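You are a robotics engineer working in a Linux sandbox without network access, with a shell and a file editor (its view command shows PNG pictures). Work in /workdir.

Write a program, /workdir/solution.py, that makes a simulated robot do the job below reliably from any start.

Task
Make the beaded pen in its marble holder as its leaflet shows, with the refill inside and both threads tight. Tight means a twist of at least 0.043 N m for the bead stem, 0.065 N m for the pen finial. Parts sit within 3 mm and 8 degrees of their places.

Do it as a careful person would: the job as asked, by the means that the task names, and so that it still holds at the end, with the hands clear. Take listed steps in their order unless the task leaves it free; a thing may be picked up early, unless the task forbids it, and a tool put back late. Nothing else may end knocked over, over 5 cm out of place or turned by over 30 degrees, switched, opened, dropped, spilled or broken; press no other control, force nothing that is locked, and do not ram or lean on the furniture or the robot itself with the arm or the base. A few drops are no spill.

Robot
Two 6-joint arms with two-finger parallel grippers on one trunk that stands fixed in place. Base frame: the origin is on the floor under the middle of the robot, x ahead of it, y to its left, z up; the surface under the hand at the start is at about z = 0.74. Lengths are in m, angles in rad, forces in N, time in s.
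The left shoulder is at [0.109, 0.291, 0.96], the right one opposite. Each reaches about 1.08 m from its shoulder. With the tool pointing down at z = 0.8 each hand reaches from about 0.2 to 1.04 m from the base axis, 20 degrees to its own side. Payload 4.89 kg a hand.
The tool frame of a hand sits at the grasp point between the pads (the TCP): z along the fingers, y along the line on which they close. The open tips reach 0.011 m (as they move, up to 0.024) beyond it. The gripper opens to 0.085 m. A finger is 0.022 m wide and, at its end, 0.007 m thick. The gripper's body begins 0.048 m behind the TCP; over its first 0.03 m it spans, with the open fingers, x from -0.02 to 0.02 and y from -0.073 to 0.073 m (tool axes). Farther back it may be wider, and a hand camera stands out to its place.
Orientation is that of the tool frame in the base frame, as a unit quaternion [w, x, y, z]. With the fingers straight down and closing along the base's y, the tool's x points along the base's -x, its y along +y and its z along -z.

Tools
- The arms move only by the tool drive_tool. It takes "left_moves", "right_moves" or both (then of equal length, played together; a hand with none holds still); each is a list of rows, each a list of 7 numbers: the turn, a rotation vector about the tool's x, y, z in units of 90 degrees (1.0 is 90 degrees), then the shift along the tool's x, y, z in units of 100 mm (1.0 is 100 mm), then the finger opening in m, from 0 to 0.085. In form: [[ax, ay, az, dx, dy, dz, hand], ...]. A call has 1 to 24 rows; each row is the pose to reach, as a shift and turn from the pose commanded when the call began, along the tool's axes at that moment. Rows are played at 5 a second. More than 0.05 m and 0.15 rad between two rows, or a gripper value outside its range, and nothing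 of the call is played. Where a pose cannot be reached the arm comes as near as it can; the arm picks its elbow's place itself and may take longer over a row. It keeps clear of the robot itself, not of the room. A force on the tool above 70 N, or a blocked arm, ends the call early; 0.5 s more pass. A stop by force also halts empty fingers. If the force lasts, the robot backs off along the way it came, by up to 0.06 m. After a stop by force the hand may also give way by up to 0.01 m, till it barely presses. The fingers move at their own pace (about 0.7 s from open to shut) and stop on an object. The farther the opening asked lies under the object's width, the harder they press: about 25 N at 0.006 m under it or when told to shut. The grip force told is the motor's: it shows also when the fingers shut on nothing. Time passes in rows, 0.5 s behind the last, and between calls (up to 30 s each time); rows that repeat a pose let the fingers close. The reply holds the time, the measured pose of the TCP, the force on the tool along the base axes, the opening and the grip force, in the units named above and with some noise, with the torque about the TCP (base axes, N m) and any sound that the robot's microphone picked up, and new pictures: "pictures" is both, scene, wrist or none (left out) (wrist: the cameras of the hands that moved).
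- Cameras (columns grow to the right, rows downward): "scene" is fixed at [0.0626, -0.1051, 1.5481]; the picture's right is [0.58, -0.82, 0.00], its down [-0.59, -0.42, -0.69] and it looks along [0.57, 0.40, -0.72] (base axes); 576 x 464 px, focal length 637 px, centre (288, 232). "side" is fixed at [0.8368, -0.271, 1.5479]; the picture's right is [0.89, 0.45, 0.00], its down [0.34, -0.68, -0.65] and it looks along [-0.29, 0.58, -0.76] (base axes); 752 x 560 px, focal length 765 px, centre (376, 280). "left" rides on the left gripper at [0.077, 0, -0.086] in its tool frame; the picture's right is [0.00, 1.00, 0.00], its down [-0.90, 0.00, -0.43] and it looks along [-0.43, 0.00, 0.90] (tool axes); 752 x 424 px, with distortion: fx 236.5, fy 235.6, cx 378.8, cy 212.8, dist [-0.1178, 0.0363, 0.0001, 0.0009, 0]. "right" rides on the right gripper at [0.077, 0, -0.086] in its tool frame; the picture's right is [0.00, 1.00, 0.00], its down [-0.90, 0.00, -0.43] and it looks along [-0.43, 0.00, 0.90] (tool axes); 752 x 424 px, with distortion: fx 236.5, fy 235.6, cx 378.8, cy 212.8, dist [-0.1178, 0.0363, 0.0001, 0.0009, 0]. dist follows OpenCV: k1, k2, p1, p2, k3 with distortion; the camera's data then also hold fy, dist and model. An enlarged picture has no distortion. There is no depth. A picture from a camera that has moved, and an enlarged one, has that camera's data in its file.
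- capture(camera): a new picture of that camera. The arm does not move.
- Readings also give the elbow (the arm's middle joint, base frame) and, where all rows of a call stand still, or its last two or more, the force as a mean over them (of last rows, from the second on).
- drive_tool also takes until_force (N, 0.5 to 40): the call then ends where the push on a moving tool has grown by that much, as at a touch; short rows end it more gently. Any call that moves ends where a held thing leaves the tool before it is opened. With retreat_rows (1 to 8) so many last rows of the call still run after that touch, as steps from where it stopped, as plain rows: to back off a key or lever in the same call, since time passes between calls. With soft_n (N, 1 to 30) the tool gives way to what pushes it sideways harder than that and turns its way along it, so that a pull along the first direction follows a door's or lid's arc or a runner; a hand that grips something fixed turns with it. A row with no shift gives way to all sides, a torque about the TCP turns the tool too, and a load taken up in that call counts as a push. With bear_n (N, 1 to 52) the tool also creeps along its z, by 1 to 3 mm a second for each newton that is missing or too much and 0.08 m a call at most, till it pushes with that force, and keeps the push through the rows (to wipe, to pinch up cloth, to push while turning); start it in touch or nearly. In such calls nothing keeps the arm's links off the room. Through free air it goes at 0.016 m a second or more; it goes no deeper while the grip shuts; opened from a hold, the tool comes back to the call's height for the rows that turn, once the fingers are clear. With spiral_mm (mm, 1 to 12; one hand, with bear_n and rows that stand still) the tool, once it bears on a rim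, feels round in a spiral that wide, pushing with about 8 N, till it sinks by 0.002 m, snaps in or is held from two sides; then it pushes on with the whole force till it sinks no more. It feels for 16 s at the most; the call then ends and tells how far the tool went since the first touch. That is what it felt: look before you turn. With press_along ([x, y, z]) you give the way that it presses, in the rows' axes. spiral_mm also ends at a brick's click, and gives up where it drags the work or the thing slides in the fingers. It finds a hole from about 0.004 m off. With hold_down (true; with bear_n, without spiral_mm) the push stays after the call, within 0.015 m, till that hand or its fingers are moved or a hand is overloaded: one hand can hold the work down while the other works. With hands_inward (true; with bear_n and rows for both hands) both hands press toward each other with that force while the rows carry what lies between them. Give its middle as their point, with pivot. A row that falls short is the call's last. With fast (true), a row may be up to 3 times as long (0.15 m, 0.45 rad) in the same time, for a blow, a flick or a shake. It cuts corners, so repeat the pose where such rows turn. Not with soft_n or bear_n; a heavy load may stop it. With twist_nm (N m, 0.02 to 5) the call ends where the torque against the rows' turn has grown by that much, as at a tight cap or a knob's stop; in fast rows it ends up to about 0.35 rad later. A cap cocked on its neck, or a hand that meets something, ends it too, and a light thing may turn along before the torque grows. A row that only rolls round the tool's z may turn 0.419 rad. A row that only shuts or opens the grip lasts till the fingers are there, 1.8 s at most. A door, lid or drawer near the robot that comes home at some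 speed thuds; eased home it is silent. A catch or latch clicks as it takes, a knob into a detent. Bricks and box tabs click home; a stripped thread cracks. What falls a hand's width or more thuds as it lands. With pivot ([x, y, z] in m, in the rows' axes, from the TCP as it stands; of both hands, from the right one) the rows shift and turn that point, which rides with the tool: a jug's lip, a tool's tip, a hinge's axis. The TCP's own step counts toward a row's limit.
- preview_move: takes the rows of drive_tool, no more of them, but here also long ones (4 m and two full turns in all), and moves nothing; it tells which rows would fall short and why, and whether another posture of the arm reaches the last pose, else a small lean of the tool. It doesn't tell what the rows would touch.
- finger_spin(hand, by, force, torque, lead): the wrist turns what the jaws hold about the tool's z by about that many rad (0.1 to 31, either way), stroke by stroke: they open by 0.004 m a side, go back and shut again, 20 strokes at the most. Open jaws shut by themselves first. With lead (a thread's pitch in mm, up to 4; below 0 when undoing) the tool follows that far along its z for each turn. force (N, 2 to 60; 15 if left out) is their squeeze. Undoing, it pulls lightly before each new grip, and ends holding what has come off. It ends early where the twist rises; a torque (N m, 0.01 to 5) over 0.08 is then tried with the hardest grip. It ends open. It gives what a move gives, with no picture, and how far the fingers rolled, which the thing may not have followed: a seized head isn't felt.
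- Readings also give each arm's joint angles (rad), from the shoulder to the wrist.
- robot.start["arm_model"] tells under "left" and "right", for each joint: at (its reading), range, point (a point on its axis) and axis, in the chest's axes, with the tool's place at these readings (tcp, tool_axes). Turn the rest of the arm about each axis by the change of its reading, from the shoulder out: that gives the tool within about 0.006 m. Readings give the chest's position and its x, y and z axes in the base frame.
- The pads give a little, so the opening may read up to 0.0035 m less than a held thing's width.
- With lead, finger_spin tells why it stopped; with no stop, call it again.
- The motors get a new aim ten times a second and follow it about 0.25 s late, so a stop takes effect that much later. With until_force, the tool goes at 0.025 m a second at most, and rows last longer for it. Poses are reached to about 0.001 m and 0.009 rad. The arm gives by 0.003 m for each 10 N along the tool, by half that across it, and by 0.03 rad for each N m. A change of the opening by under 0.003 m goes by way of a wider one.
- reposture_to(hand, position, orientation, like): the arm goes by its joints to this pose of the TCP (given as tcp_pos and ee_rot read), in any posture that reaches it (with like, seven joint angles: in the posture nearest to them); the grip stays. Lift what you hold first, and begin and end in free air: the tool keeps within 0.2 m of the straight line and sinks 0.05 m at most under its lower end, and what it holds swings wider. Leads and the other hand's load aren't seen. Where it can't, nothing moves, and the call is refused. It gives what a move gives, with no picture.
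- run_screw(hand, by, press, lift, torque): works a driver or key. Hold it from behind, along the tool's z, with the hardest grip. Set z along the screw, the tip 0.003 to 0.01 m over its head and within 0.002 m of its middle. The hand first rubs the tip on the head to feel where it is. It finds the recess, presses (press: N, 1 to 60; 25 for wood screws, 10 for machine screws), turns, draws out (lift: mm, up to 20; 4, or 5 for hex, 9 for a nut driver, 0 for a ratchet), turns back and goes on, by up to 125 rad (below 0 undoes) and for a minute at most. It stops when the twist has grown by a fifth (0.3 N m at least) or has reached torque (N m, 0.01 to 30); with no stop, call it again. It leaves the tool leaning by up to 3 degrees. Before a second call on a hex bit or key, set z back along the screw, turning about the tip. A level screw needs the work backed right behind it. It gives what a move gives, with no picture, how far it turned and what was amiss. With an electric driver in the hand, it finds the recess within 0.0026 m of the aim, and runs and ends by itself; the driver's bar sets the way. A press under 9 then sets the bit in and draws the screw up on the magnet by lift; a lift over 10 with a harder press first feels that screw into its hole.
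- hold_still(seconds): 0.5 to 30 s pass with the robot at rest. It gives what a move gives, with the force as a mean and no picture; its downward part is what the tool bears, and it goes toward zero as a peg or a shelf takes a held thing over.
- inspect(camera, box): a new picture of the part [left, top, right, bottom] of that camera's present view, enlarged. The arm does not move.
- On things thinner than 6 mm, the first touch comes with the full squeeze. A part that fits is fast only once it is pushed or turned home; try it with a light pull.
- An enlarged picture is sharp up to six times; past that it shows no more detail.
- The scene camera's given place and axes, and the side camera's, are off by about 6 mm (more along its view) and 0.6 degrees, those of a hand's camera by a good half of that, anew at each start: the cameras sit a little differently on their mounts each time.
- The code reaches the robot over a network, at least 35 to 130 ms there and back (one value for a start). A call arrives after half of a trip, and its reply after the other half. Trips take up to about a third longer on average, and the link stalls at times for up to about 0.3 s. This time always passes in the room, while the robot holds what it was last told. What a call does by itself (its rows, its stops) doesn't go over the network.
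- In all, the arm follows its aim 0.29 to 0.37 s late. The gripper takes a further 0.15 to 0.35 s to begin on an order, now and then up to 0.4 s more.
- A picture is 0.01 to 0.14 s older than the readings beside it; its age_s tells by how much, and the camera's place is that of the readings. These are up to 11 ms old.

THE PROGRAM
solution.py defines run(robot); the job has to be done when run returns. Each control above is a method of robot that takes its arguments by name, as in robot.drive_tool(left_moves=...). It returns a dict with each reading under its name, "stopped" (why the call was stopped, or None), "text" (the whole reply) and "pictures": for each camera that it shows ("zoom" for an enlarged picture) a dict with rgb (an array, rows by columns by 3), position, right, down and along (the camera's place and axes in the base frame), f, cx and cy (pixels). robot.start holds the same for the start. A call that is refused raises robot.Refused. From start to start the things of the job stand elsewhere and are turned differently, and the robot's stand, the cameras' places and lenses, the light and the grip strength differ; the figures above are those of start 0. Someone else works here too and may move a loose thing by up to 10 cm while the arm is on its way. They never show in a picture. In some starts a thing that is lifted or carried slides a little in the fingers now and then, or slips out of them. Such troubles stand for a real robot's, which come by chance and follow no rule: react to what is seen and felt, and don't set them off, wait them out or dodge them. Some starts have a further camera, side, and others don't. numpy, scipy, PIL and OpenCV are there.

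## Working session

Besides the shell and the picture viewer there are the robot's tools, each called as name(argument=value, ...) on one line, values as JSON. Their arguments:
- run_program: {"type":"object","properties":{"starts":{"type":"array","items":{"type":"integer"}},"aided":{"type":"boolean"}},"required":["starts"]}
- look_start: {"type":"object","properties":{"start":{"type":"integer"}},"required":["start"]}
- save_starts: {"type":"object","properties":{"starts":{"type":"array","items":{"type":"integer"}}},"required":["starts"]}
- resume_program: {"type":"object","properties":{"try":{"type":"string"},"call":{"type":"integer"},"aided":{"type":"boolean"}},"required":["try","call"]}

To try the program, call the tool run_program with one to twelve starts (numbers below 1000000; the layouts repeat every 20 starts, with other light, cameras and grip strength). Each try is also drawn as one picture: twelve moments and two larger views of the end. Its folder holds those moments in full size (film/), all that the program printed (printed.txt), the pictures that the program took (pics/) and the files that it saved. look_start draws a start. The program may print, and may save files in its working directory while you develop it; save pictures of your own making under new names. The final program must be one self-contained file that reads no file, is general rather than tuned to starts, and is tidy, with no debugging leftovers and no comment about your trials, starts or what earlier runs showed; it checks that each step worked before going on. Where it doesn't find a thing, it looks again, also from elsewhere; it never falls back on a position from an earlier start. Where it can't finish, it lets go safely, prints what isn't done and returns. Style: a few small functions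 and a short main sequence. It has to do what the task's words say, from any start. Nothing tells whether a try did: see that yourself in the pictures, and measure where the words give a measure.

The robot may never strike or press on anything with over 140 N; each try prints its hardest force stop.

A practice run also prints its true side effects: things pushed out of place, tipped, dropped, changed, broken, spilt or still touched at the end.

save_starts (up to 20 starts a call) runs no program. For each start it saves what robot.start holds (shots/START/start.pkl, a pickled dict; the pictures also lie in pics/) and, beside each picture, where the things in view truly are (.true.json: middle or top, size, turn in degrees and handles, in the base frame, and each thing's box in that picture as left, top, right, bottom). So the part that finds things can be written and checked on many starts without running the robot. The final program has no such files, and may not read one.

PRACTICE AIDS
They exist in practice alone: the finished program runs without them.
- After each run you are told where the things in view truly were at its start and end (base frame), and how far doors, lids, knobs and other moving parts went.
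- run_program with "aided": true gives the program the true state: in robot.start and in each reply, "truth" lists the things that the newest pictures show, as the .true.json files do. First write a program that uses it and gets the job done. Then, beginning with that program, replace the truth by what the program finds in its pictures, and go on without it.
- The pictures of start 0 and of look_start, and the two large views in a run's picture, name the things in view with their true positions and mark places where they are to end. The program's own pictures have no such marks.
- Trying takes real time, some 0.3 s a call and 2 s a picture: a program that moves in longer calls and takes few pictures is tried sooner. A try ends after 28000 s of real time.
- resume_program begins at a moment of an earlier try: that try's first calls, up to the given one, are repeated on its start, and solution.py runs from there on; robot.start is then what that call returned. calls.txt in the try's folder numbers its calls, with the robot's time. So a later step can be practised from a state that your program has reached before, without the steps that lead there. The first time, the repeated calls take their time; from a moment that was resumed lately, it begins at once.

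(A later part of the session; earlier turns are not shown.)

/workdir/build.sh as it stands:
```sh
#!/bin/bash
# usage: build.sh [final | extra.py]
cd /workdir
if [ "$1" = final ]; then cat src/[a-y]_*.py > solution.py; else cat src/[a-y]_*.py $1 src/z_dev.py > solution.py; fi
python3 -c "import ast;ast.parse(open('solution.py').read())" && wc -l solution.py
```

```bash
cd /workdir; cat src/c_survey.py src/d_hand.py
```

```text
# ---------------------------------------------------------------- the table from above

Sighting = namedtuple('Sighting', 'place tint merit')
Grip = namedtuple('Grip', 'yaw tilt offset', defaults=[0.0, 0.0])


def tint(colour, table_colour):
    red, green, blue = np.log((np.asarray(colour, float) + 15) / (table_colour + 15.0))
    return np.array([red - green, blue - green, (red + green + blue) / 3])


def tint_gap(part, seen):
    return np.linalg.norm((seen - part.tint) * [1, 1, 0.6])


class Map:
    """A picture laid flat on the table, with how deep each cell lies within something that isn't bare table."""

    def __init__(self, view, middle, cell, count):
        self.view = view
        steps = np.arange(-count, count + 1) * cell
        self.cells = np.stack(np.broadcast_arrays(middle[0] + steps[:, None], middle[1] + steps, 0.0), -1)
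        self.image = view.colours(self.cells + (TABLE + 0.007) * Z)
        seen = view.shows(view.project(self.cells + TABLE * Z))
        plain = seen & (np.sqrt(sum(g * g for g in slopes(self.image, 1.0)).sum(-1)) < 0.022)
        patches, _ = ndimage.label(ndimage.binary_opening(plain, np.ones((5, 5))))
        light = self.image.min(-1) > 0.75 * np.percentile(self.image[seen].min(-1), 80)
        self.bare = patches == np.bincount(patches[light & (patches > 0)], minlength=1).argmax()
        self.table_colour = np.median(self.image[self.bare], 0)
        self.depth = cell * np.where(seen, ndimage.distance_transform_edt(seen & ~self.bare), 10)

    def things(self, depth, place, nearest, farthest):
        """The cells that lie at least so deep within something, between these distances from the place."""
        cells = self.cells[::2, ::2, :2][self.depth[::2, ::2] > depth]
        away = np.linalg.norm(cells - place[:2], axis=-1)
        return cells[(nearest < away) & (away < farthest)]


class Survey(Map):
    """The whole table at 1 mm a cell, from one picture from high up."""

    def __init__(self, view):
        super().__init__(view, view.pos, 0.001, 450)
        self.sightings = self.small_things()

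    def place(self, cell, z):
        return self.cells[tuple(cell)] + z * Z

    def share_bare(self, cell, size):
        around = np.round(circle(np.r_[cell, 0], size)[:, :2]).astype(int).clip(0, len(self.bare) - 1)
        return self.bare[tuple(around.T)].mean()

    @staticmethod
    def discs(image, sizes, count):
        """The cells that look most like the middle of a disc of one of these radii (mm), with their scores."""
        gx, gy = slopes(image, 1.0)
        maps = np.zeros((len(sizes),) + image.shape[:2], np.float32)
        for angle in np.linspace(0, np.pi, 12, endpoint=False):
            nx, ny = float(np.cos(angle)), float(np.sin(angle))
            contrast = crossing(gx, gy, nx, ny)
            contrast /= contrast + 0.02
            for total, size in zip(maps, sizes):
                for way in (size, -size):
                    shift = np.float32([[1, 0, way * nx], [0, 1, way * ny]])
                    total += cv2.warpAffine(contrast, shift, image.shape[1::-1])
        score = maps.max(0) / 24
        tops = np.argwhere((score == ndimage.maximum_filter(score, 15)) & (score > 0.25))
        return sorted(((score[tuple(cell)], cell) for cell in tops), key=lambda top: -top[0])[:count]

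    def holder(self):
        image = self.view.colours(self.cells + (TABLE + 0.014) * Z)
        for _, cell in self.discs(image, (39, 40.5), 8):
            inside = image[cell[0] - 25:cell[0] + 26, cell[1] - 25:cell[1] + 26].reshape(-1, 3)
            if self.share_bare(cell, 55) > 0.4 and np.abs(tint(np.median(inside, 0), self.table_colour)).max() < 0.4:
                return self.place(cell, TABLE)

    def block(self):
        """The middle of the wooden block's top and the direction of its row of parts, away from the robot."""
        shades = np.log((self.view.colours(self.cells + BLOCK_TOP * Z) + 15.0) / (self.table_colour + 15.0))
        red, green, blue = cv2.GaussianBlur(shades, (0, 0), 1.0).transpose(2, 0, 1)
        brown = ndimage.binary_closing((red - green > 0.15) & (green - blue > 0.05) & (green < -0.25), np.ones((5, 5)))
        patches, _ = ndimage.label(ndimage.binary_opening(brown, np.ones((7, 7))))
        for number in np.nonzero(np.bincount(patches.ravel())[1:] > 4000)[0] + 1:
            middle, sides, angle = cv2.minAreaRect(np.argwhere(patches == number).astype(np.float32))
            if 45 < min(sides) < 85 and 125 < max(sides) < 175:
                angle = np.radians(angle) + (np.pi / 2 if sides[1] > sides[0] else 0)
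                row = np.array([np.cos(angle), np.sin(angle), 0])
                return self.place(np.round(middle).astype(int), BLOCK_TOP), row * np.sign(row[0] + 1e-9)

    def small_things(self):
        """Everything of a bead's size that lies on bare table."""
        found = []
        for score, cell in self.discs(self.image, (6, 7, 8, 9, 10), 200):
            share = self.share_bare(cell, 23)
            if score > 0.5 and share > 0.3:
                place = self.place(cell, TABLE)
                body = self.view.colours(circle(place + 0.008 * Z, 0.0045)[None])[0]
                around = self.view.colours(circle(place, 0.019)[None])[0]
                found.append(Sighting(place, tint(np.median(body, 0), np.median(around, 0)), score + 0.6 * share))
        return found

    def likely(self, part, attempt):
        """The sightings that may be this part, the likeliest first; the later the attempt, the more."""
        def doubt(sighting):
            return 2 * tint_gap(part, sighting.tint) - sighting.merit

        count, limit = ((1, -0.35), (2, -0.35), (4, 0.3))[min(attempt, 2)]
        return [sighting for sighting in sorted(self.sightings, key=doubt)[:count] if doubt(sighting) < limit]

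    def strike_off(self, sighting):
        self.sightings = [other for other in self.sightings if other is not sighting]

    def free_place(self, near, back):
        """A bare place near the given one, with bare table behind it in the direction back."""
        things, steps = self.things(0.003, near, 0, 0.5), np.linspace(-0.05, 0.05, 7)

        def merit(place):
            strip = place + np.array([[0], [0.05], [0.1]]) * back
            return min(cdist(strip[:, :2], things).min(), 0.06) - 0.1 * np.linalg.norm(place - near)

        return max((near + [dx, dy, 0] for dx in steps for dy in steps), key=merit)


# ---------------------------------------------------------------- a hand

def within_reach(pos, yaw=0.0, tilt=0.0):
    """The point itself, or the nearest at its height that the left hand reaches when turned so."""
    wrist = pos[:2] - 0.3 * downward(yaw, tilt)[:2, 2] - LEFT_SHOULDER
    reach = 0.103 + np.sqrt(0.81 ** 2 - (pos[2] - 0.718) ** 2)
    return at_height(pos[:2] - wrist * max(0, 1 - reach / np.linalg.norm(wrist)), pos[2])


class Hand:
    """One arm. It keeps track of the pose that it was last told, since rows count from there."""

    def __init__(self, robot, side):
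        self.robot, self.side = robot, side
        self.read(robot.start)
        self.aim_here()
        self.opening, self.held, self.taken_at = 0.085, None, None
        picture = robot.start['pictures'][side]
        lever = np.array([picture['right'], picture['down'], picture['along']]) @ (picture['position'] - self.pos)
        self.mount = np.r_[lever, 0, 0, 0]
        self.wide_view = View(picture, self.pos, self.rot, self.mount)

    def read(self, reply):
        w, x, y, z = reply[self.side + '_ee_rot']
        self.pos, self.rot = np.array(reply[self.side + '_tcp_pos']), Rotation.from_quat([x, y, z, w]).as_matrix()
        self.width, self.reply = reply[self.side + '_gripper_width'], reply

    def aim_here(self):
        self.aim = self.pos, self.rot
        self.yaw = np.arctan2(-self.rot[0, 1], self.rot[1, 1])
        self.tilt = np.arctan2(self.rot[2, 0], -self.rot[2, 2])

    def drive(self, poses, **limits):
        """Plays poses as rows; tells whether the hand got to the last."""
        (pos, rot), (goal_pos, goal_rot), width = self.aim, poses[-1], self.width
        rows = [[*Rotation.from_matrix(rot.T @ r).as_rotvec() / (np.pi / 2), *rot.T @ (p - pos) * 10, self.opening]
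                for p, r in poses]
        self.read(self.robot.drive_tool(**{self.side + '_moves': np.round(rows, 6).tolist()}, **limits))
        slack = 0.004 + 0.02 * np.linalg.norm(goal_pos - pos)
        arrived = not self.reply['stopped'] and np.linalg.norm(self.pos - goal_pos) < slack
        if arrived:
            twisted = Rotation.from_matrix(goal_rot.T @ self.rot).as_rotvec()
            self.aim = goal_pos + 0.4 * (self.pos - goal_pos), goal_rot @ turn(0.4 * twisted)
        else:
            self.aim_here()
        if self.held and self.width < max(0.0012, width - 0.004):
            self.held = None
            raise Slipped('it slipped out of the fingers')
        return arrived

    def move(self, pos=None, yaw=None, tilt=None, opening=None, step=0.045, **limits):
        """Goes in a straight line; tells whether it got there."""
        self.opening = self.opening if opening is None else opening
        start = np.r_[self.aim[0], self.yaw, self.tilt]
        goal = np.r_[start[:3] if pos is None else pos, self.yaw if yaw is None else yaw,
                     self.tilt if tilt is None else tilt]
        count = int(max(np.linalg.norm(goal[:3] - start[:3]) / step, np.linalg.norm(goal[3:] - start[3:]) / 0.13)) + 1
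        way = np.linspace(start, goal, count + 1)[1:]
        for leg in np.array_split(way, (count + 21) // 22):
            self.yaw, self.tilt = leg[-1, 3:]
            if not self.drive([(row[:3], downward(*row[3:])) for row in leg], **limits):
                return False
        return True

    def go(self, pos=None, yaw=None, tilt=None, opening=None, step=0.045):
        """A move through free air. One that merely falls short is tried once more."""
        if not self.move(pos, yaw, tilt, opening, step):
            if self.reply['stopped'] or not self.move(pos, yaw, tilt, step=step, until_force=4):
                raise Failed(f'the {self.side} hand was stopped on its way')

    def rise(self):
        if self.pos[2] < TRAVEL - 0.008:
            self.go(within_reach(at_height(self.aim[0], TRAVEL), self.yaw, self.tilt), step=0.035)

    def travel(self, pos, yaw, tilt=0.0, opening=None):
        """Goes to pos over the top of everything on the table. A tipped hand can't swing round, so it goes upright."""
        high = at_height(pos, max(pos[2], TRAVEL))
        self.rise()
        if max(self.tilt, tilt) > 0.5 and abs(yaw - self.yaw) > 0.1:
            self.go(tilt=min(self.tilt, 0.0))
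            self.go(within_reach(high), yaw, 0.0)
        self.go(within_reach(high, yaw, tilt), yaw, tilt, opening)
        if pos[2] < TRAVEL:
            self.go(within_reach(pos, yaw, tilt))

    def set_down(self, pos, yaw, tilt):
        """Lowers what it holds till the TCP is at pos or something touches, lets go and rises."""
        self.travel(pos + 0.045 * Z, yaw, tilt)
        if self.move(pos + 0.006 * Z, step=0.005, until_force=3):
            self.move(pos + 0.0005 * Z, step=0.001, until_force=2)
        self.release()
        self.rise()

    def roll(self, yaw, sink=0.0):
        """Rolls about the tool's own axis to that yaw and sinks meanwhile."""
        (pos, rot), angle = self.aim, self.yaw - yaw
        shares = np.linspace(0, 1, int(abs(angle) / 0.41) + 2)[1:]
        self.yaw = yaw
        self.drive([(pos + share * sink * rot[:, 2], rot @ turn(share * angle * Z)) for share in shares])

    def grip(self, opening):
        self.opening = opening
        self.drive([self.aim])

    def release(self):
        self.held = None
        self.grip(OPEN)

    def to_world(self, pose):
        return Pose(self.pos + self.rot @ pose.foot, self.rot @ pose.axis)

    def to_tool(self, pose):
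        return Pose(self.rot.T @ (pose.foot - self.pos), self.rot.T @ pose.axis)

    def picture(self, box):
        reply = self.robot.inspect(camera=self.side, box=[int(round(edge)) for edge in box])
        return View(reply['pictures']['zoom'], self.pos, self.rot, self.mount)

    def look(self, *points, margin=0.015):
        """An enlarged picture that shows these points with a margin round them."""
        wide = self.wide_view
        around = np.array([p + margin * way for p in points for way in (X, -X, Y, -Y)])
        pixels = wide.project((around - self.pos) @ self.rot @ wide.hand_rot.T + wide.hand_pos)
        size = np.array(wide.rgb.shape[1::-1])
        half = size / 2 * np.clip((np.ptp(pixels, axis=0) / size).max(), 1 / 6, 1)
        middle = np.clip((pixels.min(0) + pixels.max(0)) / 2, half, size - half)
        return self.picture([*middle - half, *middle + half])
```

```bash
cd /workdir; cat src/e_job.py; cat dev/x3.py; cat src/z_dev.py
```

```text
# ---------------------------------------------------------------- getting ready

class Bench:
    """The two hands, and what is known of the table and of the pen so far."""

    def __init__(self, robot):
        self.robot, self.left, self.right = robot, Hand(robot, 'left'), Hand(robot, 'right')
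        self.survey = self.holder = None
        self.stack, self.misses = [], []


def look_over_table(bench, attempt):
    """Maps the table from high up; each attempt is from another place, and some look out to the far side."""
    middle = np.array([0.70, 0.27, 0]) if bench.holder is None else bench.holder
    dx, dy, tilt = [(0.03, 0.02, 0.22), (-0.03, -0.1, -0.05), (0.08, 0.14, 0.22), (-0.03, 0.14, -0.05),
                    (-0.05, -0.08, 0.22)][attempt % 5]
    bench.left.travel(at_height(middle + [dx, dy, 0], TABLE + 0.37), 0.0, tilt)
    bench.survey = Survey(bench.left.picture([141, 0, 611, 240]))


def find_holder(bench):
    for attempt in range(5):
        look_over_table(bench, attempt)
        place = bench.survey.holder()
        if place is not None:
            bench.left.travel(at_height(place, TRAVEL), 0.0)
            view = bench.left.look(at_height(place, HOLDER_TOP), margin=0.022)
            pose, score = locate([view], HOLDER, Pose(place, Z), 0.012)
            if score > 0.48:
                bench.holder = pose.foot
                return
    raise Failed('the holder is not found')


def fit_mount(views, mount, holder):
    """The camera's mount and the holder's place on which all views of the bore agree."""
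    spread = np.array([0.003, 0.003, 0.007, 0.006, 0.006, 0.006])

    def assume(x):
        for view in views:
            view.remount(mount + x[:6] * spread)
        return holder + np.r_[x[6:], 0] * 1e-3

    def misses(x, pixels):
        bore = at_height(assume(x), HOLDER_TOP)
        return np.concatenate([x[:6]] + [(view.project(bore) - pixel) / view.scale(bore) / 2e-4
                                         for view, pixel in zip(views, pixels)])

    x = np.zeros(8)
    for reach in (0.02, 0.008, 0.004):
        poses, scores = zip(*(locate([view], HOLDER, Pose(assume(x), Z), reach) for view in views))
        fit = least_squares(misses, x, args=[[view.project(top_of(HOLDER, pose)) for view, pose in zip(views, poses)]])
        x = fit.x
    if min(scores) < 0.4 or np.abs(fit.fun[6:]).max() > 5:
        raise Failed('the views of the holder do not agree')
    return mount + x[:6] * spread, assume(x)


def get_ready(bench, part):
    """Finds the holder, and with it how the left camera truly sits on its mount."""
    hand, given_mount, views = bench.left, bench.left.mount, []
    park_right_hand(bench)
    find_holder(bench)
    for z, stops in ((TRAVEL, [(0, 0), (0.14, 0), (-0.12, 0), (0, 1.6)]), (BARREL_TOP, [(0, 1.6), (0, 0), (0, -1.6)])):
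        for side, yaw in stops:
            hand.go(within_reach(at_height(bench.holder + side * Y, z)), yaw, opening=OPEN)
            views.append(hand.look(bench.holder + height(part) * Z, margin=0.018))
        hand.mount, bench.holder = fit_mount(views, given_mount, bench.holder)
        hand.wide_view.remount(hand.mount)
    look_over_table(bench, 0)


# ---------------------------------------------------------------- fetching parts

FINGER = 0.024
TIPPING_YAW, TIPPING_TILT, ASIDE_YAW = -2.4, 1.1, 0.8
# For each long part: its hole's place along the block, and the heights of its foot and of the grip.
BLOCK_SLOTS = {'stem': (-0.045, 0.027, 0.096), 'refill': (0.0, 0.010, 0.049), 'barrel': (0.045, 0.004, 0.062)}


def sight(hand, part, pose, reach, floor=0.0):
    """Looks for a part near that pose; gives the view, the pose found and its score."""
    view = hand.look(at_height(pose.foot, max(floor, TABLE)), top_of(part, pose), margin=0.012 + reach)
    return view, *locate([view], part, pose, reach, floor)


def tcp_for(part, pose, grip, z):
    """Where the TCP is when the fingertips are at the part, at height z."""
    tips = at_height(middle_of(part, pose), z + 0.011 * abs(grip.tilt)) - grip.offset * downward(grip.yaw)[:, 0]
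    return tips - FINGER * downward(grip.yaw, grip.tilt)[:, 2]


def take(hand, part, pose, grip, z):
    """Grips the part with the fingertips at height z and lifts it clear; tells whether it has it."""
    if not hand.move(tcp_for(part, pose, grip, z), step=0.008, until_force=4):
        return False
    hand.grip(0.0)
    if hand.width < 0.0015:
        hand.release()
        return False
    held = hand.to_tool(pose)
    hand.held = Pose(held.foot * [1, 0, 1], unit(held.axis * [1, 0, 1]))
    hand.taken_at = hand.aim[0], grip.yaw, grip.tilt
    hand.go(hand.aim[0] + 0.035 * Z, step=0.012)
    return True


def take_from_block(hand, part, middle, row):
    slot, foot, grip_z = BLOCK_SLOTS[part.name]
    pose = Pose(at_height(middle + slot * row, TABLE + foot), Z)
    grip = Grip(np.arctan2(row[1], row[0]) - np.copysign(0.4, row[1]))
    hand.travel(at_height(pose.foot, TABLE + 0.168), grip.yaw, opening=OPEN)
    _, pose, score = sight(hand, part, pose, 0.014, BLOCK_TOP)
    if score < 0.5 or not hand.move(tcp_for(part, pose, grip, TABLE + grip_z), until_force=4):
        return False
    _, pose, score = sight(hand, part, pose, 0.005, BLOCK_TOP)
    return score > 0.5 and take(hand, part, pose, grip, TABLE + grip_z)


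def fetch_from_block(bench, part):
    for attempt in range(6):
        if attempt:
            look_over_table(bench, attempt - 1)
        block = bench.survey.block()
        if block and take_from_block(bench.left, part, *block):
            return
    raise Failed('it is not found in the block')


def colour_of(view, part, pose):
    """The colour of a small part's upper side."""
    if pose.axis[2] > 0.5:
        points = circle(top_of(part, pose) - 0.1 * height(part) * pose.axis, 0.68 * radius(part), pose.axis)
    else:
        points = circle(middle_of(part, pose) + 0.6 * radius(part) * Z, 0.65 * radius(part))
    return np.median(view.colours(points[None])[0], 0)


def has_colour(view, part, pose):
    """Whether what is on the table at that pose has this part's colour rather than another's."""
    table_colour = np.median(view.colours(circle(at_height(pose.foot, TABLE), 0.02)[None])[0], 0)
    seen = tint(colour_of(view, part, pose), table_colour)
    return min(SMALL_PARTS, key=lambda other: tint_gap(other, seen)) is part and tint_gap(part, seen) < 0.45


def sight_on_table(hand, part, place, reach):
    """Looks for a small part near that place, standing or lying; gives the view, the pose found and its score."""
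    view, pose, score = sight(hand, part, Pose(at_height(place, TABLE), Z), reach)
    if score < 0.8:
        middle = at_height(pose.foot, TABLE + radius(part))
        lying, lying_score = max((locate([view], part, Pose(middle - height(part) / 2 * axis, axis), 0.006)
                                  for axis in circle(0, 1, count=24)), key=lambda found: found[1])
        if lying_score > max(score + 0.07, 0.65):
            return view, lying, lying_score
    return view, pose, score


def plain(pose, grip):
    return pose.axis[2] > 0.5 and not grip.tilt and not grip.offset


def tippable(part, pose, grip):
    """Whether a lying part in this grip comes upright when the hand tips back."""
    top_ahead = pose.axis @ downward(grip.yaw)[:, 0]
    return grip.offset < 0 and (top_ahead if part is FINIAL else abs(top_ahead)) > 0.9


def room(place, grip, things, box):
    """How far the things stay from a box of the hand (its x, z and half sides); below 0, they reach into it."""
    middle = place + downward(grip.yaw, grip.tilt) @ [box[0] - grip.offset, 0, box[1]]
    outside = np.abs((things - middle[:2]) @ downward(grip.yaw)[:2, :2]) - box[2:]
    return np.linalg.norm(outside.clip(0), axis=1).min(initial=0.02) - 5e-6 * (outside < 0).all(1).sum()


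def grips_for(part, pose):
    """The grips to choose from. For a part beyond the upright hand's reach, the fingers point out to it."""
    def reaches(grip):
        over = tcp_for(part, pose, grip, TABLE + 0.04)
        return np.allclose(within_reach(over, grip.yaw, grip.tilt), over)

    heading = np.arctan2(pose.axis[1], pose.axis[0])
    yaws = np.linspace(-2.4, 2.4, 33) if pose.axis[2] > 0.5 else heading + np.pi / 2 * np.arange(-3, 4)
    ways = product((0.0, -0.12), (0.0, -0.007, 0.007)) if reaches(Grip(0.0)) else [(-0.3, 0.005), (-0.45, 0.006)]
    grips = [Grip(yaw, *way) for way in ways for yaw in yaws if abs(yaw) < 2.45]
    return list(filter(reaches, grips)) or grips


def best_grip(bench, part, pose, view=None):
    """The grip with most room, unlike those that have missed; one that saves work later is preferred."""
    place, pen = middle_of(part, pose), bench.holder[None, :2]
    low = circle(bench.holder, 0.04, count=240)[:, :2]
    if view:
        seen = Map(view, place, 0.00025, 160).things(0.002, place, radius(part) + 0.007, 0.04)
        low = np.r_[low, seen[cdist(seen, pen)[:, 0] > 0.052]]

    def merit(grip):
        fingers = 1e3 * room(place, grip, low, (0, 0, 0.011, 0.023))
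        body = 1e3 * min(room(place, grip, pen, box) for box in ((0, -0.08, 0.02, 0.073), (0.03, -0.12, 0.07, 0.028)))
        handy = plain(pose, grip) or tippable(part, pose, grip)
        missed = sum(abs(grip.yaw - miss.yaw) < 0.5 and grip[1:] == miss[1:] for miss in bench.misses)
        return (min(fingers, 3) + 0.1 * min(fingers, 12) + 0.1 * body - 100 * (body < 14) - 5 * (body < 18)
                + 2.5 * handy - 4 * missed - 0.15 * abs(grip.yaw) + 4 * grip.tilt)

    return max(grips_for(part, pose), key=merit)


def set_aside(bench, upright):
    """Sets the held part down on a free place, as it is or tipped so that it falls upright."""
    pos, _, tilt = bench.left.taken_at
    near = np.array([max(bench.holder[0] - 0.08, 0.52), bench.holder[1] - 0.14, TABLE])
    place = bench.survey.free_place(near, -downward(TIPPING_YAW)[:, 0])
    if upright:
        bench.left.set_down(place + 0.0215 * Z, TIPPING_YAW, TIPPING_TILT)
    else:
        bench.left.set_down(at_height(place, pos[2]), ASIDE_YAW, tilt)


def come_close(bench, part, pose, view):
    """Brings the open fingers just over a small part; gives their grip and the pose seen from there, or None."""
    hand = bench.left
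    for _ in range(2):
        grip, expected = best_grip(bench, part, pose, view), pose
        over = tcp_for(part, pose, grip, TABLE + 0.026)
        hand.travel(at_height(over, TRAVEL), grip.yaw, grip.tilt)
        if not hand.move(over, until_force=4):
            return grip, None
        _, pose, score = sight_on_table(hand, part, middle_of(part, pose), 0.006)
        if score < 0.5 or abs(pose.axis @ expected.axis) > 0.9:
            break
    return grip, pose if score > 0.5 else None


def take_from_table(bench, part, place):
    """Takes a small part; tells whether it is in the hand now, upright and in a plain grip."""
    hand, grip = bench.left, best_grip(bench, part, Pose(place, Z))
    hand.travel(at_height(place, TRAVEL), grip.yaw, grip.tilt, OPEN)
    view, pose, score = sight_on_table(hand, part, place, 0.014)
    if score < 0.5 or not has_colour(view, part, pose):
        return False
    grip, pose = come_close(bench, part, pose, view)
    if pose is None or not take(hand, part, pose, grip, TABLE + 0.002):
        bench.misses.append(grip)
    elif not plain(pose, grip):
        set_aside(bench, tippable(part, pose, grip))
    return bool(hand.held)


def fetch_from_table(bench, part):
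    bench.misses = []
    for attempt in range(8):
        if attempt:
            look_over_table(bench, attempt - 1)
        for sighting in bench.survey.likely(part, attempt):
            if take_from_table(bench, part, sighting.place):
                return bench.survey.strike_off(sighting)
    raise Failed('it is not found on the table')


# ---------------------------------------------------------------- putting parts on

def raised(part, by):
    *bodies, rings = ([(r, h + by) for r, h in body] for body in (*part.bodies, part.rings))
    return Part(part.name, bodies, rings)


def stack_top(bench):
    return COLLAR_TOP + sum(height(part) for part in bench.stack)


def pen_model(bench):
    """The bare rod and what it rises from, over a foot on the table."""
    top = stack_top(bench) - TABLE
    below = bench.stack[-1] if bench.stack else Part('collar', STEM.bodies[:1], STEM.rings)
    below = raised(below, top - height(below))
    rod = [(0.0014, top), (0.0014, ROD_TOP - TABLE - 0.002), (0.0004, ROD_TOP - TABLE)]
    return Part('pen', below.bodies + [rod], below.rings)


STANDING_BARREL = raised(BARREL, BARREL_TOP - TABLE - height(BARREL))


def sight_target(bench, target, yaws, gap):
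    """Hovers with the held part over the target, and finds the target's top and axis from each of the yaws."""
    hand = bench.left
    for attempt in range(3):
        if attempt and not at_pen(bench.right):
            find_holder(bench)
        top, views = bench.holder + height(target) * Z, []
        hand.travel(top + (gap + hand.held.foot[2]) * Z, yaws[0])
        for yaw in yaws:
            if yaw != hand.yaw:
                hand.roll(yaw)
            lowest = at_height(top, stack_top(bench) - 0.012 if target.name == 'pen' else top[2] - 0.01)
            views.append(hand.look(lowest, top, margin=0.016))
        if target is HOLDER:
            pose, score = locate(views, target, Pose(bench.holder, Z), 0.006)
        else:
            pose, score = locate(views, target, Pose(bench.holder, Z), 0.008 if target.name == 'pen' else 0.004,
                                 HOLDER_TOP, PEN_HINGE, lean=0.01)
        if score > 0.35:
            top = top_of(target, pose)
            return Pose(top, Z if target is HOLDER else unit(top - at_height(bench.holder, PEN_HINGE)))
    raise Failed(f'the {target.name} is not found')


def sight_held(hand, part):
    """Finds how the part sits in the fingers. If it seems nearer to the camera, it has slid down them."""
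    held, ahead = hand.to_world(hand.held), hand.rot[:, 0]
    view = hand.look(held.foot, top_of(part, held), margin=0.013)
    pose, _ = locate([view], part, held, 0.004, lean=0.005)
    shift = (middle_of(part, pose) - middle_of(part, held)) @ ahead
    if shift > 0.001:
        ray = middle_of(part, pose) - view.pos
        pose, _ = refine([view], part, Pose(pose.foot - ray * shift / (ray @ ahead), pose.axis), lean=0.005)
    if shift > -0.0012:
        hand.held = hand.to_tool(pose)


def lower_into(hand, mouth, depth, force):
    """Lowers the held part's foot along the mouth's axis, by that depth at most; gives how deep it went."""
    hanging = downward(hand.yaw, hand.tilt) @ hand.held.foot
    for _ in range(3):
        if not hand.move(mouth.foot + 0.003 * mouth.axis - hanging, step=0.005, until_force=force + 1):
            return 0.0
        if np.linalg.norm(np.cross(hand.to_world(hand.held).foot - mouth.foot, mouth.axis)) < 0.0007:
            break
    hand.move(mouth.foot - depth * mouth.axis - hanging, step=0.004, until_force=force)
< truncated lines 328-380 >
...STANDING_BARREL, 0.045)):
        raise Failed('it is not seen in the barrel')


def shows_bead(bench, part, view, pose):
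    """Whether the top of the stack has this bead's colour, and not that of the bead before."""
    seated = Pose(pose.foot + (stack_top(bench) - TABLE) * pose.axis, pose.axis)
    seen = tint(colour_of(view, part, seated), np.median(view.rgb.reshape(-1, 3), 0))
    return tint_gap(part, seen) < min([0.45] + [tint_gap(before, seen) for before in bench.stack[-1:]])


def thread_bead(bench, part):
    hand, seat = bench.left, stack_top(bench)
    fetch_from_table(bench, part)
    first, depth = np.clip(hand.yaw, -1.3, 1.3), min(ROD_TOP - seat - 0.001, hand.held.foot[2] + 0.042)
    bring_and_let_go(bench, part, pen_model(bench), [first, first - np.copysign(1.4, first)], 0.019, depth, 0.007, 3)
    if not any(score > 0.45 and shows_bead(bench, part, view, pose)
               for view, pose, score in views_of_pen(bench, raised(part, seat - TABLE))):
        raise Failed('it is not seen on the stem')
    bench.stack.append(part)


# ---------------------------------------------------------------- the threads

PARK, PARK_YAW, LEVEL = np.array([0.56, -0.22, 1.0]), 0.35 - np.pi, np.pi / 2 - 0.2


def park_right_hand(bench):
    """Turns the right hand level, out of the left one's way."""
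    hand = bench.right
    x, y, z, w = Rotation.from_matrix(downward(PARK_YAW, LEVEL)).as_quat().tolist()
    hand.read(bench.robot.reposture_to(hand='right', position=PARK.tolist(), orientation=[w, x, y, z],
                                       like=[0.05, 0.1, 0, 2.2, 0.5, -1.4, 0]))
    hand.aim_here()


def at_pen(right_hand):
    return right_hand.pos[2] < ROD_TOP


def heading_to_pen(bench):
    """The direction from the right shoulder to the pen."""
    return np.arctan2(bench.holder[1] + LEFT_SHOULDER[1], bench.holder[0] - LEFT_SHOULDER[0])


def hold_barrel(bench):
    hand, yaw = bench.right, heading_to_pen(bench) - np.pi
    ahead = downward(yaw, LEVEL)[:, 2]
    grip = at_height(bench.holder, TABLE + 0.063) - 0.01 * ahead
    hand.go(grip - 0.1 * ahead + 0.04 * Z, yaw, opening=0.04)
    hand.go(grip - 0.045 * ahead)
    if not hand.move(grip, step=0.01, until_force=4):
        raise Failed('the right hand does not get round the barrel')
    hand.go(grip)
    hand.grip(0.0)
    if not 0.008 < hand.width < 0.014:
        raise Failed('the right hand does not hold the barrel')


def free_barrel(bench):
    hand = bench.right
    hand.grip(0.04)
    hand.go(hand.aim[0] - 0.07 * hand.rot[:, 2], step=0.02)
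    hand.go(PARK, PARK_YAW)


def start_thread(bench, part, target, yaws, gap, enough):
    """Has the right hand hold the barrel, and sets the held part on its thread."""
    sight_target(bench, target, yaws[:1], gap)
    hold_barrel(bench)
    return bring(bench, part, target, yaws, gap, 0.006, enough, 3)


def run_down(hand, turns, pitch, squeeze, slid=0.0):
    """Spins the held part down its thread, stroke by stroke, and ends with the fingers open."""
    width, hand.held = hand.width, None
    for stroke in range(int(np.ceil(turns * 2 * np.pi / 5))):
        if stroke:
            hand.roll(2.5, sink=slid * (stroke == 1))
        hand.grip(max(0.0, width - squeeze))
        hand.roll(-2.5, sink=pitch * 5 / (2 * np.pi))
        hand.grip(width + 0.008)


def twist(bench):
    """The torque on the pen's threads, as both wrists felt it at the left hand's last call."""
    felt = bench.left.reply
    left, right = (felt[hand.side + '_ft_torque'] - np.cross(bench.holder - hand.pos, felt[hand.side + '_force'])
                   for hand in (bench.left, bench.right))
    return (left - right)[2] / 2


def tighten(bench, point, step, needed):
    """Grips and turns about the upright through point, step by step, till the twist is surely over the needed one."""
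    hand = bench.left
    first_yaw, opening, lever = hand.yaw, hand.opening, hand.aim[1].T @ (point - hand.aim[0])

    def swing(yaw):
        hand.move(point - downward(yaw, hand.tilt) @ lever, yaw)

    for _ in range(8):
        hand.grip(0.0)
        if hand.width < 0.008:
            raise Slipped('it is not on its thread')
        felt = [0.0] * 12
        for _ in range(36):
            swing(hand.yaw - step * (felt[-1] < needed + 0.04))
            felt.append(twist(bench))
            if len(felt) > 14 and any(np.mean(felt[-n:]) > needed + 0.052 / np.sqrt(n) for n in (3, 6, 12)):
                return
        hand.grip(opening)
        for yaw in np.linspace(hand.yaw, first_yaw, 4)[1:]:
            swing(yaw)
    raise Failed('it does not get tight')


def screw_in_stem(bench, part):
    hand = bench.left
    fetch_from_block(bench, part)
    mouth = start_thread(bench, part, STANDING_BARREL, [heading_to_pen(bench) + 1.5], 0.025, 0.002)
    run_down(hand, 3.9, 0.0008, 0.006)
    collar, yaw = at_height(mouth.foot, COLLAR_TOP - 0.0055), heading_to_pen(bench) - 1.2
    grip = collar - 0.017 * downward(yaw, -0.5)[:, 2]
    hand.travel(grip + 0.03 * Z, yaw, -0.5, opening=0.024)
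    hand.move(grip, step=0.008, until_force=3)
    hand.go(grip)
    tighten(bench, collar, 0.05, 0.043)
    hand.grip(0.024)
    hand.rise()
    free_barrel(bench)


def screw_on_finial(bench, part):
    hand = bench.left
    fetch_from_table(bench, part)
    mouth = start_thread(bench, part, pen_model(bench), [1.0, 2.4], 0.019, 0.0007)
    run_down(hand, 7.1, 0.00065, 0.003, slid=np.clip(hand.held.foot[2] - FINGER - 0.002, 0, 0.005))
    hand.roll(0.0)
    tighten(bench, at_height(mouth.foot, ROD_TOP), 0.035, 0.065)
    hand.grip(OPEN)
    hand.rise()
    free_barrel(bench)


# ---------------------------------------------------------------- the finished pen

FINISHED_PEN = raised(FINIAL, ROD_TOP - TABLE - 0.0064)._replace(name='finished pen')


def lean_of(bench, pen):
    """How far the pen's top is off the holder's axis, seen from two sides."""
    views = [view for view, _, _ in views_of_pen(bench, pen)]
    pose, score = locate(views, pen, Pose(bench.holder, Z), 0.007, HOLDER_TOP, PEN_HINGE, rise=0.001, lean=0.01)
    if score < 0.45:
        raise Failed('its finial is not seen')
    return at_height(top_of(pen, pose) - bench.holder, 0)


def leave_upright(bench, pen):
    """The pen has play in its holder. While it leans, a finger nudges its top past the upright.

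    Every other nudge goes far enough to shift the pen's tip in the bore too.
    """
    hand, middle = bench.left, at_height(bench.holder, ROD_TOP + 0.02)
    for past in [0.0018, 0.0036] * 4:
        lean = lean_of(bench, pen)
        if np.linalg.norm(lean) < 0.0024:
            return hand.travel(middle + 0.12 * Z, 0.0)
        hand.travel(middle + lean, np.arctan2(lean[1], lean[0]) % np.pi - np.pi / 2, opening=OPEN)
        hand.go(middle - (OPEN / 2 - radius(pen) + past) * unit(lean), step=0.002)
        hand.go(middle, step=0.004)
    raise Failed('it keeps leaning')


# ---------------------------------------------------------------- the job

def let_go(bench):
    """Puts back what the left hand still holds, and takes both hands clear."""
    hand, troubles = bench.left, (Failed, bench.robot.Refused)
    with suppress(*troubles):
        if hand.held:
            hand.set_down(*hand.taken_at)
    with suppress(*troubles):
        hand.release()
        hand.rise()
    with suppress(*troubles):
        if at_pen(bench.right):
            free_barrel(bench)


def do(bench, step, part):
    """Tries a step a few times, looking anew after each mishap; tells whether it is done."""
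    for attempt in range(6):
        try:
            if attempt:
                find_holder(bench)
            step(bench, part)
            return True
        except (Failed, bench.robot.Refused) as error:
            print(f'Trouble with the {part.name}: {error}.')
            let_go(bench)
    return False


def run(robot):
    bench = Bench(robot)
    steps = [(get_ready, HOLDER), (stand_barrel, BARREL), (drop_in_refill, REFILL), (screw_in_stem, STEM),
             *((thread_bead, part) for part in BEADS), (screw_on_finial, FINIAL), (leave_upright, FINISHED_PEN)]
    while steps and do(bench, *steps[0]):
        steps.pop(0)
    missing = [part.name for _, part in steps if part is not HOLDER]
    print(f'Not done, these are not in place: {", ".join(missing)}.' if missing else 'The pen is made.')


# deliberate drops
_QUIET = True
_DROP = []
_fetch_from_table = fetch_from_table
def fetch_from_table(bench, part):
    _fetch_from_table(bench, part)
    if _DROP:
        _DROP.pop(); hand = bench.left; mode = _RNG.random()
        if mode < 0.45:
            near = np.array([max(bench.holder[0] - 0.08, 0.52), bench.holder[1] - 0.14, TABLE])
            place = bench.survey.free_place(near, -downward(-2.0)[:, 0])
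            hand.travel(at_height(place, TABLE + 0.05), _RNG.uniform(-2.4, -1.2), _RNG.uniform(0.8, 1.0))
        elif mode < 0.65:
            a = _RNG.uniform(-2.2, 2.2)
            hand.travel(at_height(bench.holder + _RNG.uniform(0.02, 0.05) * downward(a)[:, 0], TRAVEL), a, _RNG.uniform(-0.4, 0))
        else:
            a = _RNG.uniform(-1.5, 1.5)
            hand.travel(at_height(hand.aim[0], TRAVEL), a, -0.6)
        _p('DROP', part.name, hand.pos * 1000)
        hand.release()
        raise Slipped('dropped on purpose')
def _main(robot):
    global _RNG
    _RNG = np.random.default_rng(int(1e4 * sum(robot.start['left_tcp_pos'])))
    bench = Bench(robot); res = []
    for step, part in [(get_ready, HOLDER), (stand_barrel, BARREL), (screw_in_stem, STEM)]:
        if not do(bench, step, part): return _print('failed', part.name)
    for step, part in [*((thread_bead, p) for p in BEADS), (screw_on_finial, FINIAL)]:
        _DROP[:] = [1] * (2 if part is FINIAL else int(_RNG.random() < 0.8)); n = len(_DROP); t = _T[0]
        if n:
            try:
                fetch_from_table(bench, part)
            except Failed as e:
                let_go(bench); find_holder(bench)
        for attempt in range(2 + (part is FINIAL)):
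            try:
                if attempt: find_holder(bench)
                step(bench, part); ok = True; break
            except Failed as e:
                print(part.name, e); let_go(bench); ok = False
                if 'not found on' in str(e): break
        res.append('%s%s %s %.0fs' % (part.name[:3], '*' * n, 'ok' if ok else 'FAIL', _T[0] - t))
    _print(' | '.join(res))


# ================================================================ development logging
import pickle as _pickle, sys as _sys, traceback as _tb, time as _time
np.set_printoptions(precision=1, suppress=True, linewidth=200)
_LOG, _FITS, _T, _OUT, _LY = [], [], [0.0], [], []
_print = print
def print(*a):
    _p('PRINT', *a)
    if not globals().get('_QUIET'): _print(*a)
def _p(*a):
    _OUT.append('%6.1f ' % _T[0] + ' '.join(str(x) for x in a))
class _Spy:
    def __init__(self, robot):
        self._r, self.Refused, self.n = robot, robot.Refused, 0
        self.start = dict(robot.start)
        if 'left' not in self.start.get('pictures', {}) or 'right' not in self.start.get('pictures', {}):
            self.start['pictures'] = {s: robot.capture(camera=s)['pictures'][s] for s in ('left', 'right')}
    def __getattr__(self, name):
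        f = getattr(self._r, name)
        def call(**kw):
            r = f(**kw); self.n += 1; self.last = r
            _T[0] = r.get('time', _T[0])
            if r['stopped'] and 'as was asked' not in r['stopped']: _p('STOP', r['stopped'], '|', r['text'][-300:].replace('\n', ' ; '))
            extra = [l for l in r['text'].split('\n') if 'sound' in l.lower() or 'heard' in l.lower()]
            if name not in ('inspect', 'capture'):
                side = 'right' if 'right_moves' in kw or kw.get('hand') == 'right' else 'left'
                _p('   #%d' % self.n, name[:5], side[0], len(kw.get(side + '_moves', [])), np.array(r[side + '_tcp_pos']) * 1000, 'F', r[side + '_force'], 'Tz', r['left_ft_torque'][2], r['right_ft_torque'][2], 'w', r[side + '_gripper_width'], 'g', r[side + '_grasp_force'], (r['stopped'] or '')[:60], *extra)
            return r
        return call
_picture = Hand.picture
def _pic(self, box):
    v = _picture(self, box); r = self.robot.last; p = dict(r['pictures']['zoom'])
    p['rgb'] = cv2.imencode('.png', p['rgb'])[1]
    v.n = len(_LOG); v.truth = r.get('truth', [])
    _LOG.append(dict(pic=p, pos=self.pos, rot=self.rot, mount=self.mount.copy(), truth=v.truth, call=self.robot.n, by=_sys._getframe(2).f_code.co_name, width=self.width))
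    return v
Hand.picture = _pic
_locate = locate
def locate(views, part, pose, reach, *a, **k):
    out, score = _locate(views, part, pose, reach, *a, **k)
    _FITS.append(dict(views=[v.n for v in views], part=tuple(part), guess=tuple(pose), reach=reach, a=a, k=k, out=tuple(out), score=score, by=_sys._getframe(1).f_code.co_name))
    if _sys._getframe(1).f_code.co_name == '<genexpr>' and part.name != 'holder':
        _LY.append((score, out)); _FITS.pop()
        if len(_LY) == 24:
            s, o = max(_LY, key=lambda x: x[0]); _LY.clear()
            _p('LYING score %.2f' % s, 'middle', middle_of(part, o) * 1000, 'heading %.2f' % np.arctan2(o.axis[1], o.axis[0]))
        return out, score
    key = 'stem' if part.name == 'pen' else part.name.split()[0]
    T = sorted((t for t in views[-1].truth if key in t['name']), key=lambda t: np.linalg.norm(t['centre'][:2] - out.foot[:2]))
    _p('FIT', len(_FITS) - 1, 'pic', [v.n for v in views], part.name, 'score %.2f' % score, 'moved', (out.foot - pose.foot) * 1000, 'foot', out.foot * 1000, 'top', (out.foot + height(part) * out.axis) * 1000, 'lean %.1f' % np.degrees(np.arccos(min(1, abs(out.axis[2])))),
       *(['truth', T[0]['centre'], T[0].get('tilt'), T[0].get('foot_top_z')] if T else []))
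    return out, score
def _trace(name):
    f = globals()[name]
    def g(*a, **k):
        r = f(*a, **k)
        _p('<' + name, *[x.name for x in a if isinstance(x, Part)], '->', np.round(r, 4).tolist() if isinstance(r, (float, np.ndarray)) else r if isinstance(r, (bool, np.bool_)) else np.round(r, 3).tolist() if isinstance(r, Grip) else '')
        return r
    globals()[name] = g
for _n in ('take', 'lower_into', 'twist', 'tighten', 'look_over_table', 'do', 'best_grip', 'set_aside', 'let_go', *globals().get('_MORE', ())):
    if _n in globals(): _trace(_n)
_Bench = Bench
def Bench(robot):
    global _B
    _B = _Bench(robot)
    return _B
_run = run
def run(robot):
    t0 = _time.time()
    try:
        globals().get('_main', _run)(_Spy(robot))
    except Exception:
        _p(_tb.format_exc()); _print(_tb.format_exc()[-1200:])
    finally:
        _p('mount', _B.left.mount * 1000, 'holder', _B.holder)
        open('trace.txt', 'w').write('\n'.join(_OUT) + '\n')
        _pickle.dump(dict(pics=_LOG, fits=_FITS), open('log.pkl', 'wb'))
        _print('sim %.0f s, real %.0f s, %d pictures' % (_T[0], _time.time() - t0, len(_LOG)))
```

```bash
cd /workdir; sed -n 322,385p src/e_job.py; ./build.sh dev/x3.py
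```

```text
    for _ in range(3):
        if not hand.move(mouth.foot + 0.003 * mouth.axis - hanging, step=0.005, until_force=force + 1):
            return 0.0
        if np.linalg.norm(np.cross(hand.to_world(hand.held).foot - mouth.foot, mouth.axis)) < 0.0007:
            break
    hand.move(mouth.foot - depth * mouth.axis - hanging, step=0.004, until_force=force)
    return (mouth.foot - hand.to_world(hand.held).foot) @ mouth.axis


def bring(bench, part, target, yaws, gap, depth, enough, force):
    """Sets the held part into or onto the target, trying anew while it stops short of enough depth."""
    for _ in range(4):
        mouth = sight_target(bench, target, yaws, gap)
        sight_held(bench.left, part)
        reached = lower_into(bench.left, mouth, depth, force)
        if reached > enough:
            return mouth
        bench.left.go(bench.left.aim[0] + (max(reached, 0) + gap) * Z, step=0.01)
    raise Failed(f'it does not fit the {target.name}')


def bring_and_let_go(bench, *way):
    """A part that slips on the way may still fall into place, so that is left to the look that follows."""
    with suppress(Slipped):
        bring(bench, *way)
    bench.left.release()
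    bench.left.rise()


def views_of_pen(bench, part, back=0.0):
    """Views of a part of the standing pen from two sides in turn, each with the pose found and its score."""
    hand, top = bench.left, bench.holder + height(part) * Z
    lowest = at_height(top, max(HOLDER_TOP, TABLE + min(h for _, h in part.bodies[0])))
    for yaw in (hand.yaw, hand.yaw - np.copysign(1.2, hand.yaw)):
        hand.travel(at_height(top, TRAVEL) - back * downward(yaw)[:, 0], yaw)
        view = hand.look(top, lowest, margin=0.016)
        yield view, *locate([view], part, Pose(bench.holder, Z), 0.007, HOLDER_TOP, PEN_HINGE, lean=0.01)


def stand_barrel(bench, part):
    fetch_from_block(bench, part)
    bring_and_let_go(bench, part, HOLDER, [bench.left.yaw], 0.02, 0.039, 0.022, 8)
    if not any(score > 0.65 for _, _, score in views_of_pen(bench, STANDING_BARREL)):
        raise Failed('it is not seen in the holder')


def shows_refill(bench, view, barrel):
    """Whether the refill's blue end is seen down the barrel's mouth."""
    end = top_of(STANDING_BARREL, barrel) - 0.01 * Z
    inside = np.stack([circle(end, size) for size in (0.001, 0.002, 0.003, 0.004)])
    blues = [tint(colour, bench.survey.table_colour) @ [-1, 1, 0] for colour in view.colours(inside).reshape(-1, 3)]
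    return np.percentile(blues, 90) > 0.3


def drop_in_refill(bench, part):
    hand = bench.left
    fetch_from_block(bench, part)
    bring_and_let_go(bench, part, STANDING_BARREL, [hand.yaw], 0.02, hand.held.foot[2] - 0.026, 0.025, 3)
    if not any(shows_refill(bench, view, pose) for view, pose, _ in views_of_pen(bench, STANDING_BARREL, 0.045)):
        raise Failed('it is not seen in the barrel')


def shows_bead(bench, part, view, pose):
    """Whether the top of the stack has this bead's colour, and not that of the bead before."""
1217 solution.py
```

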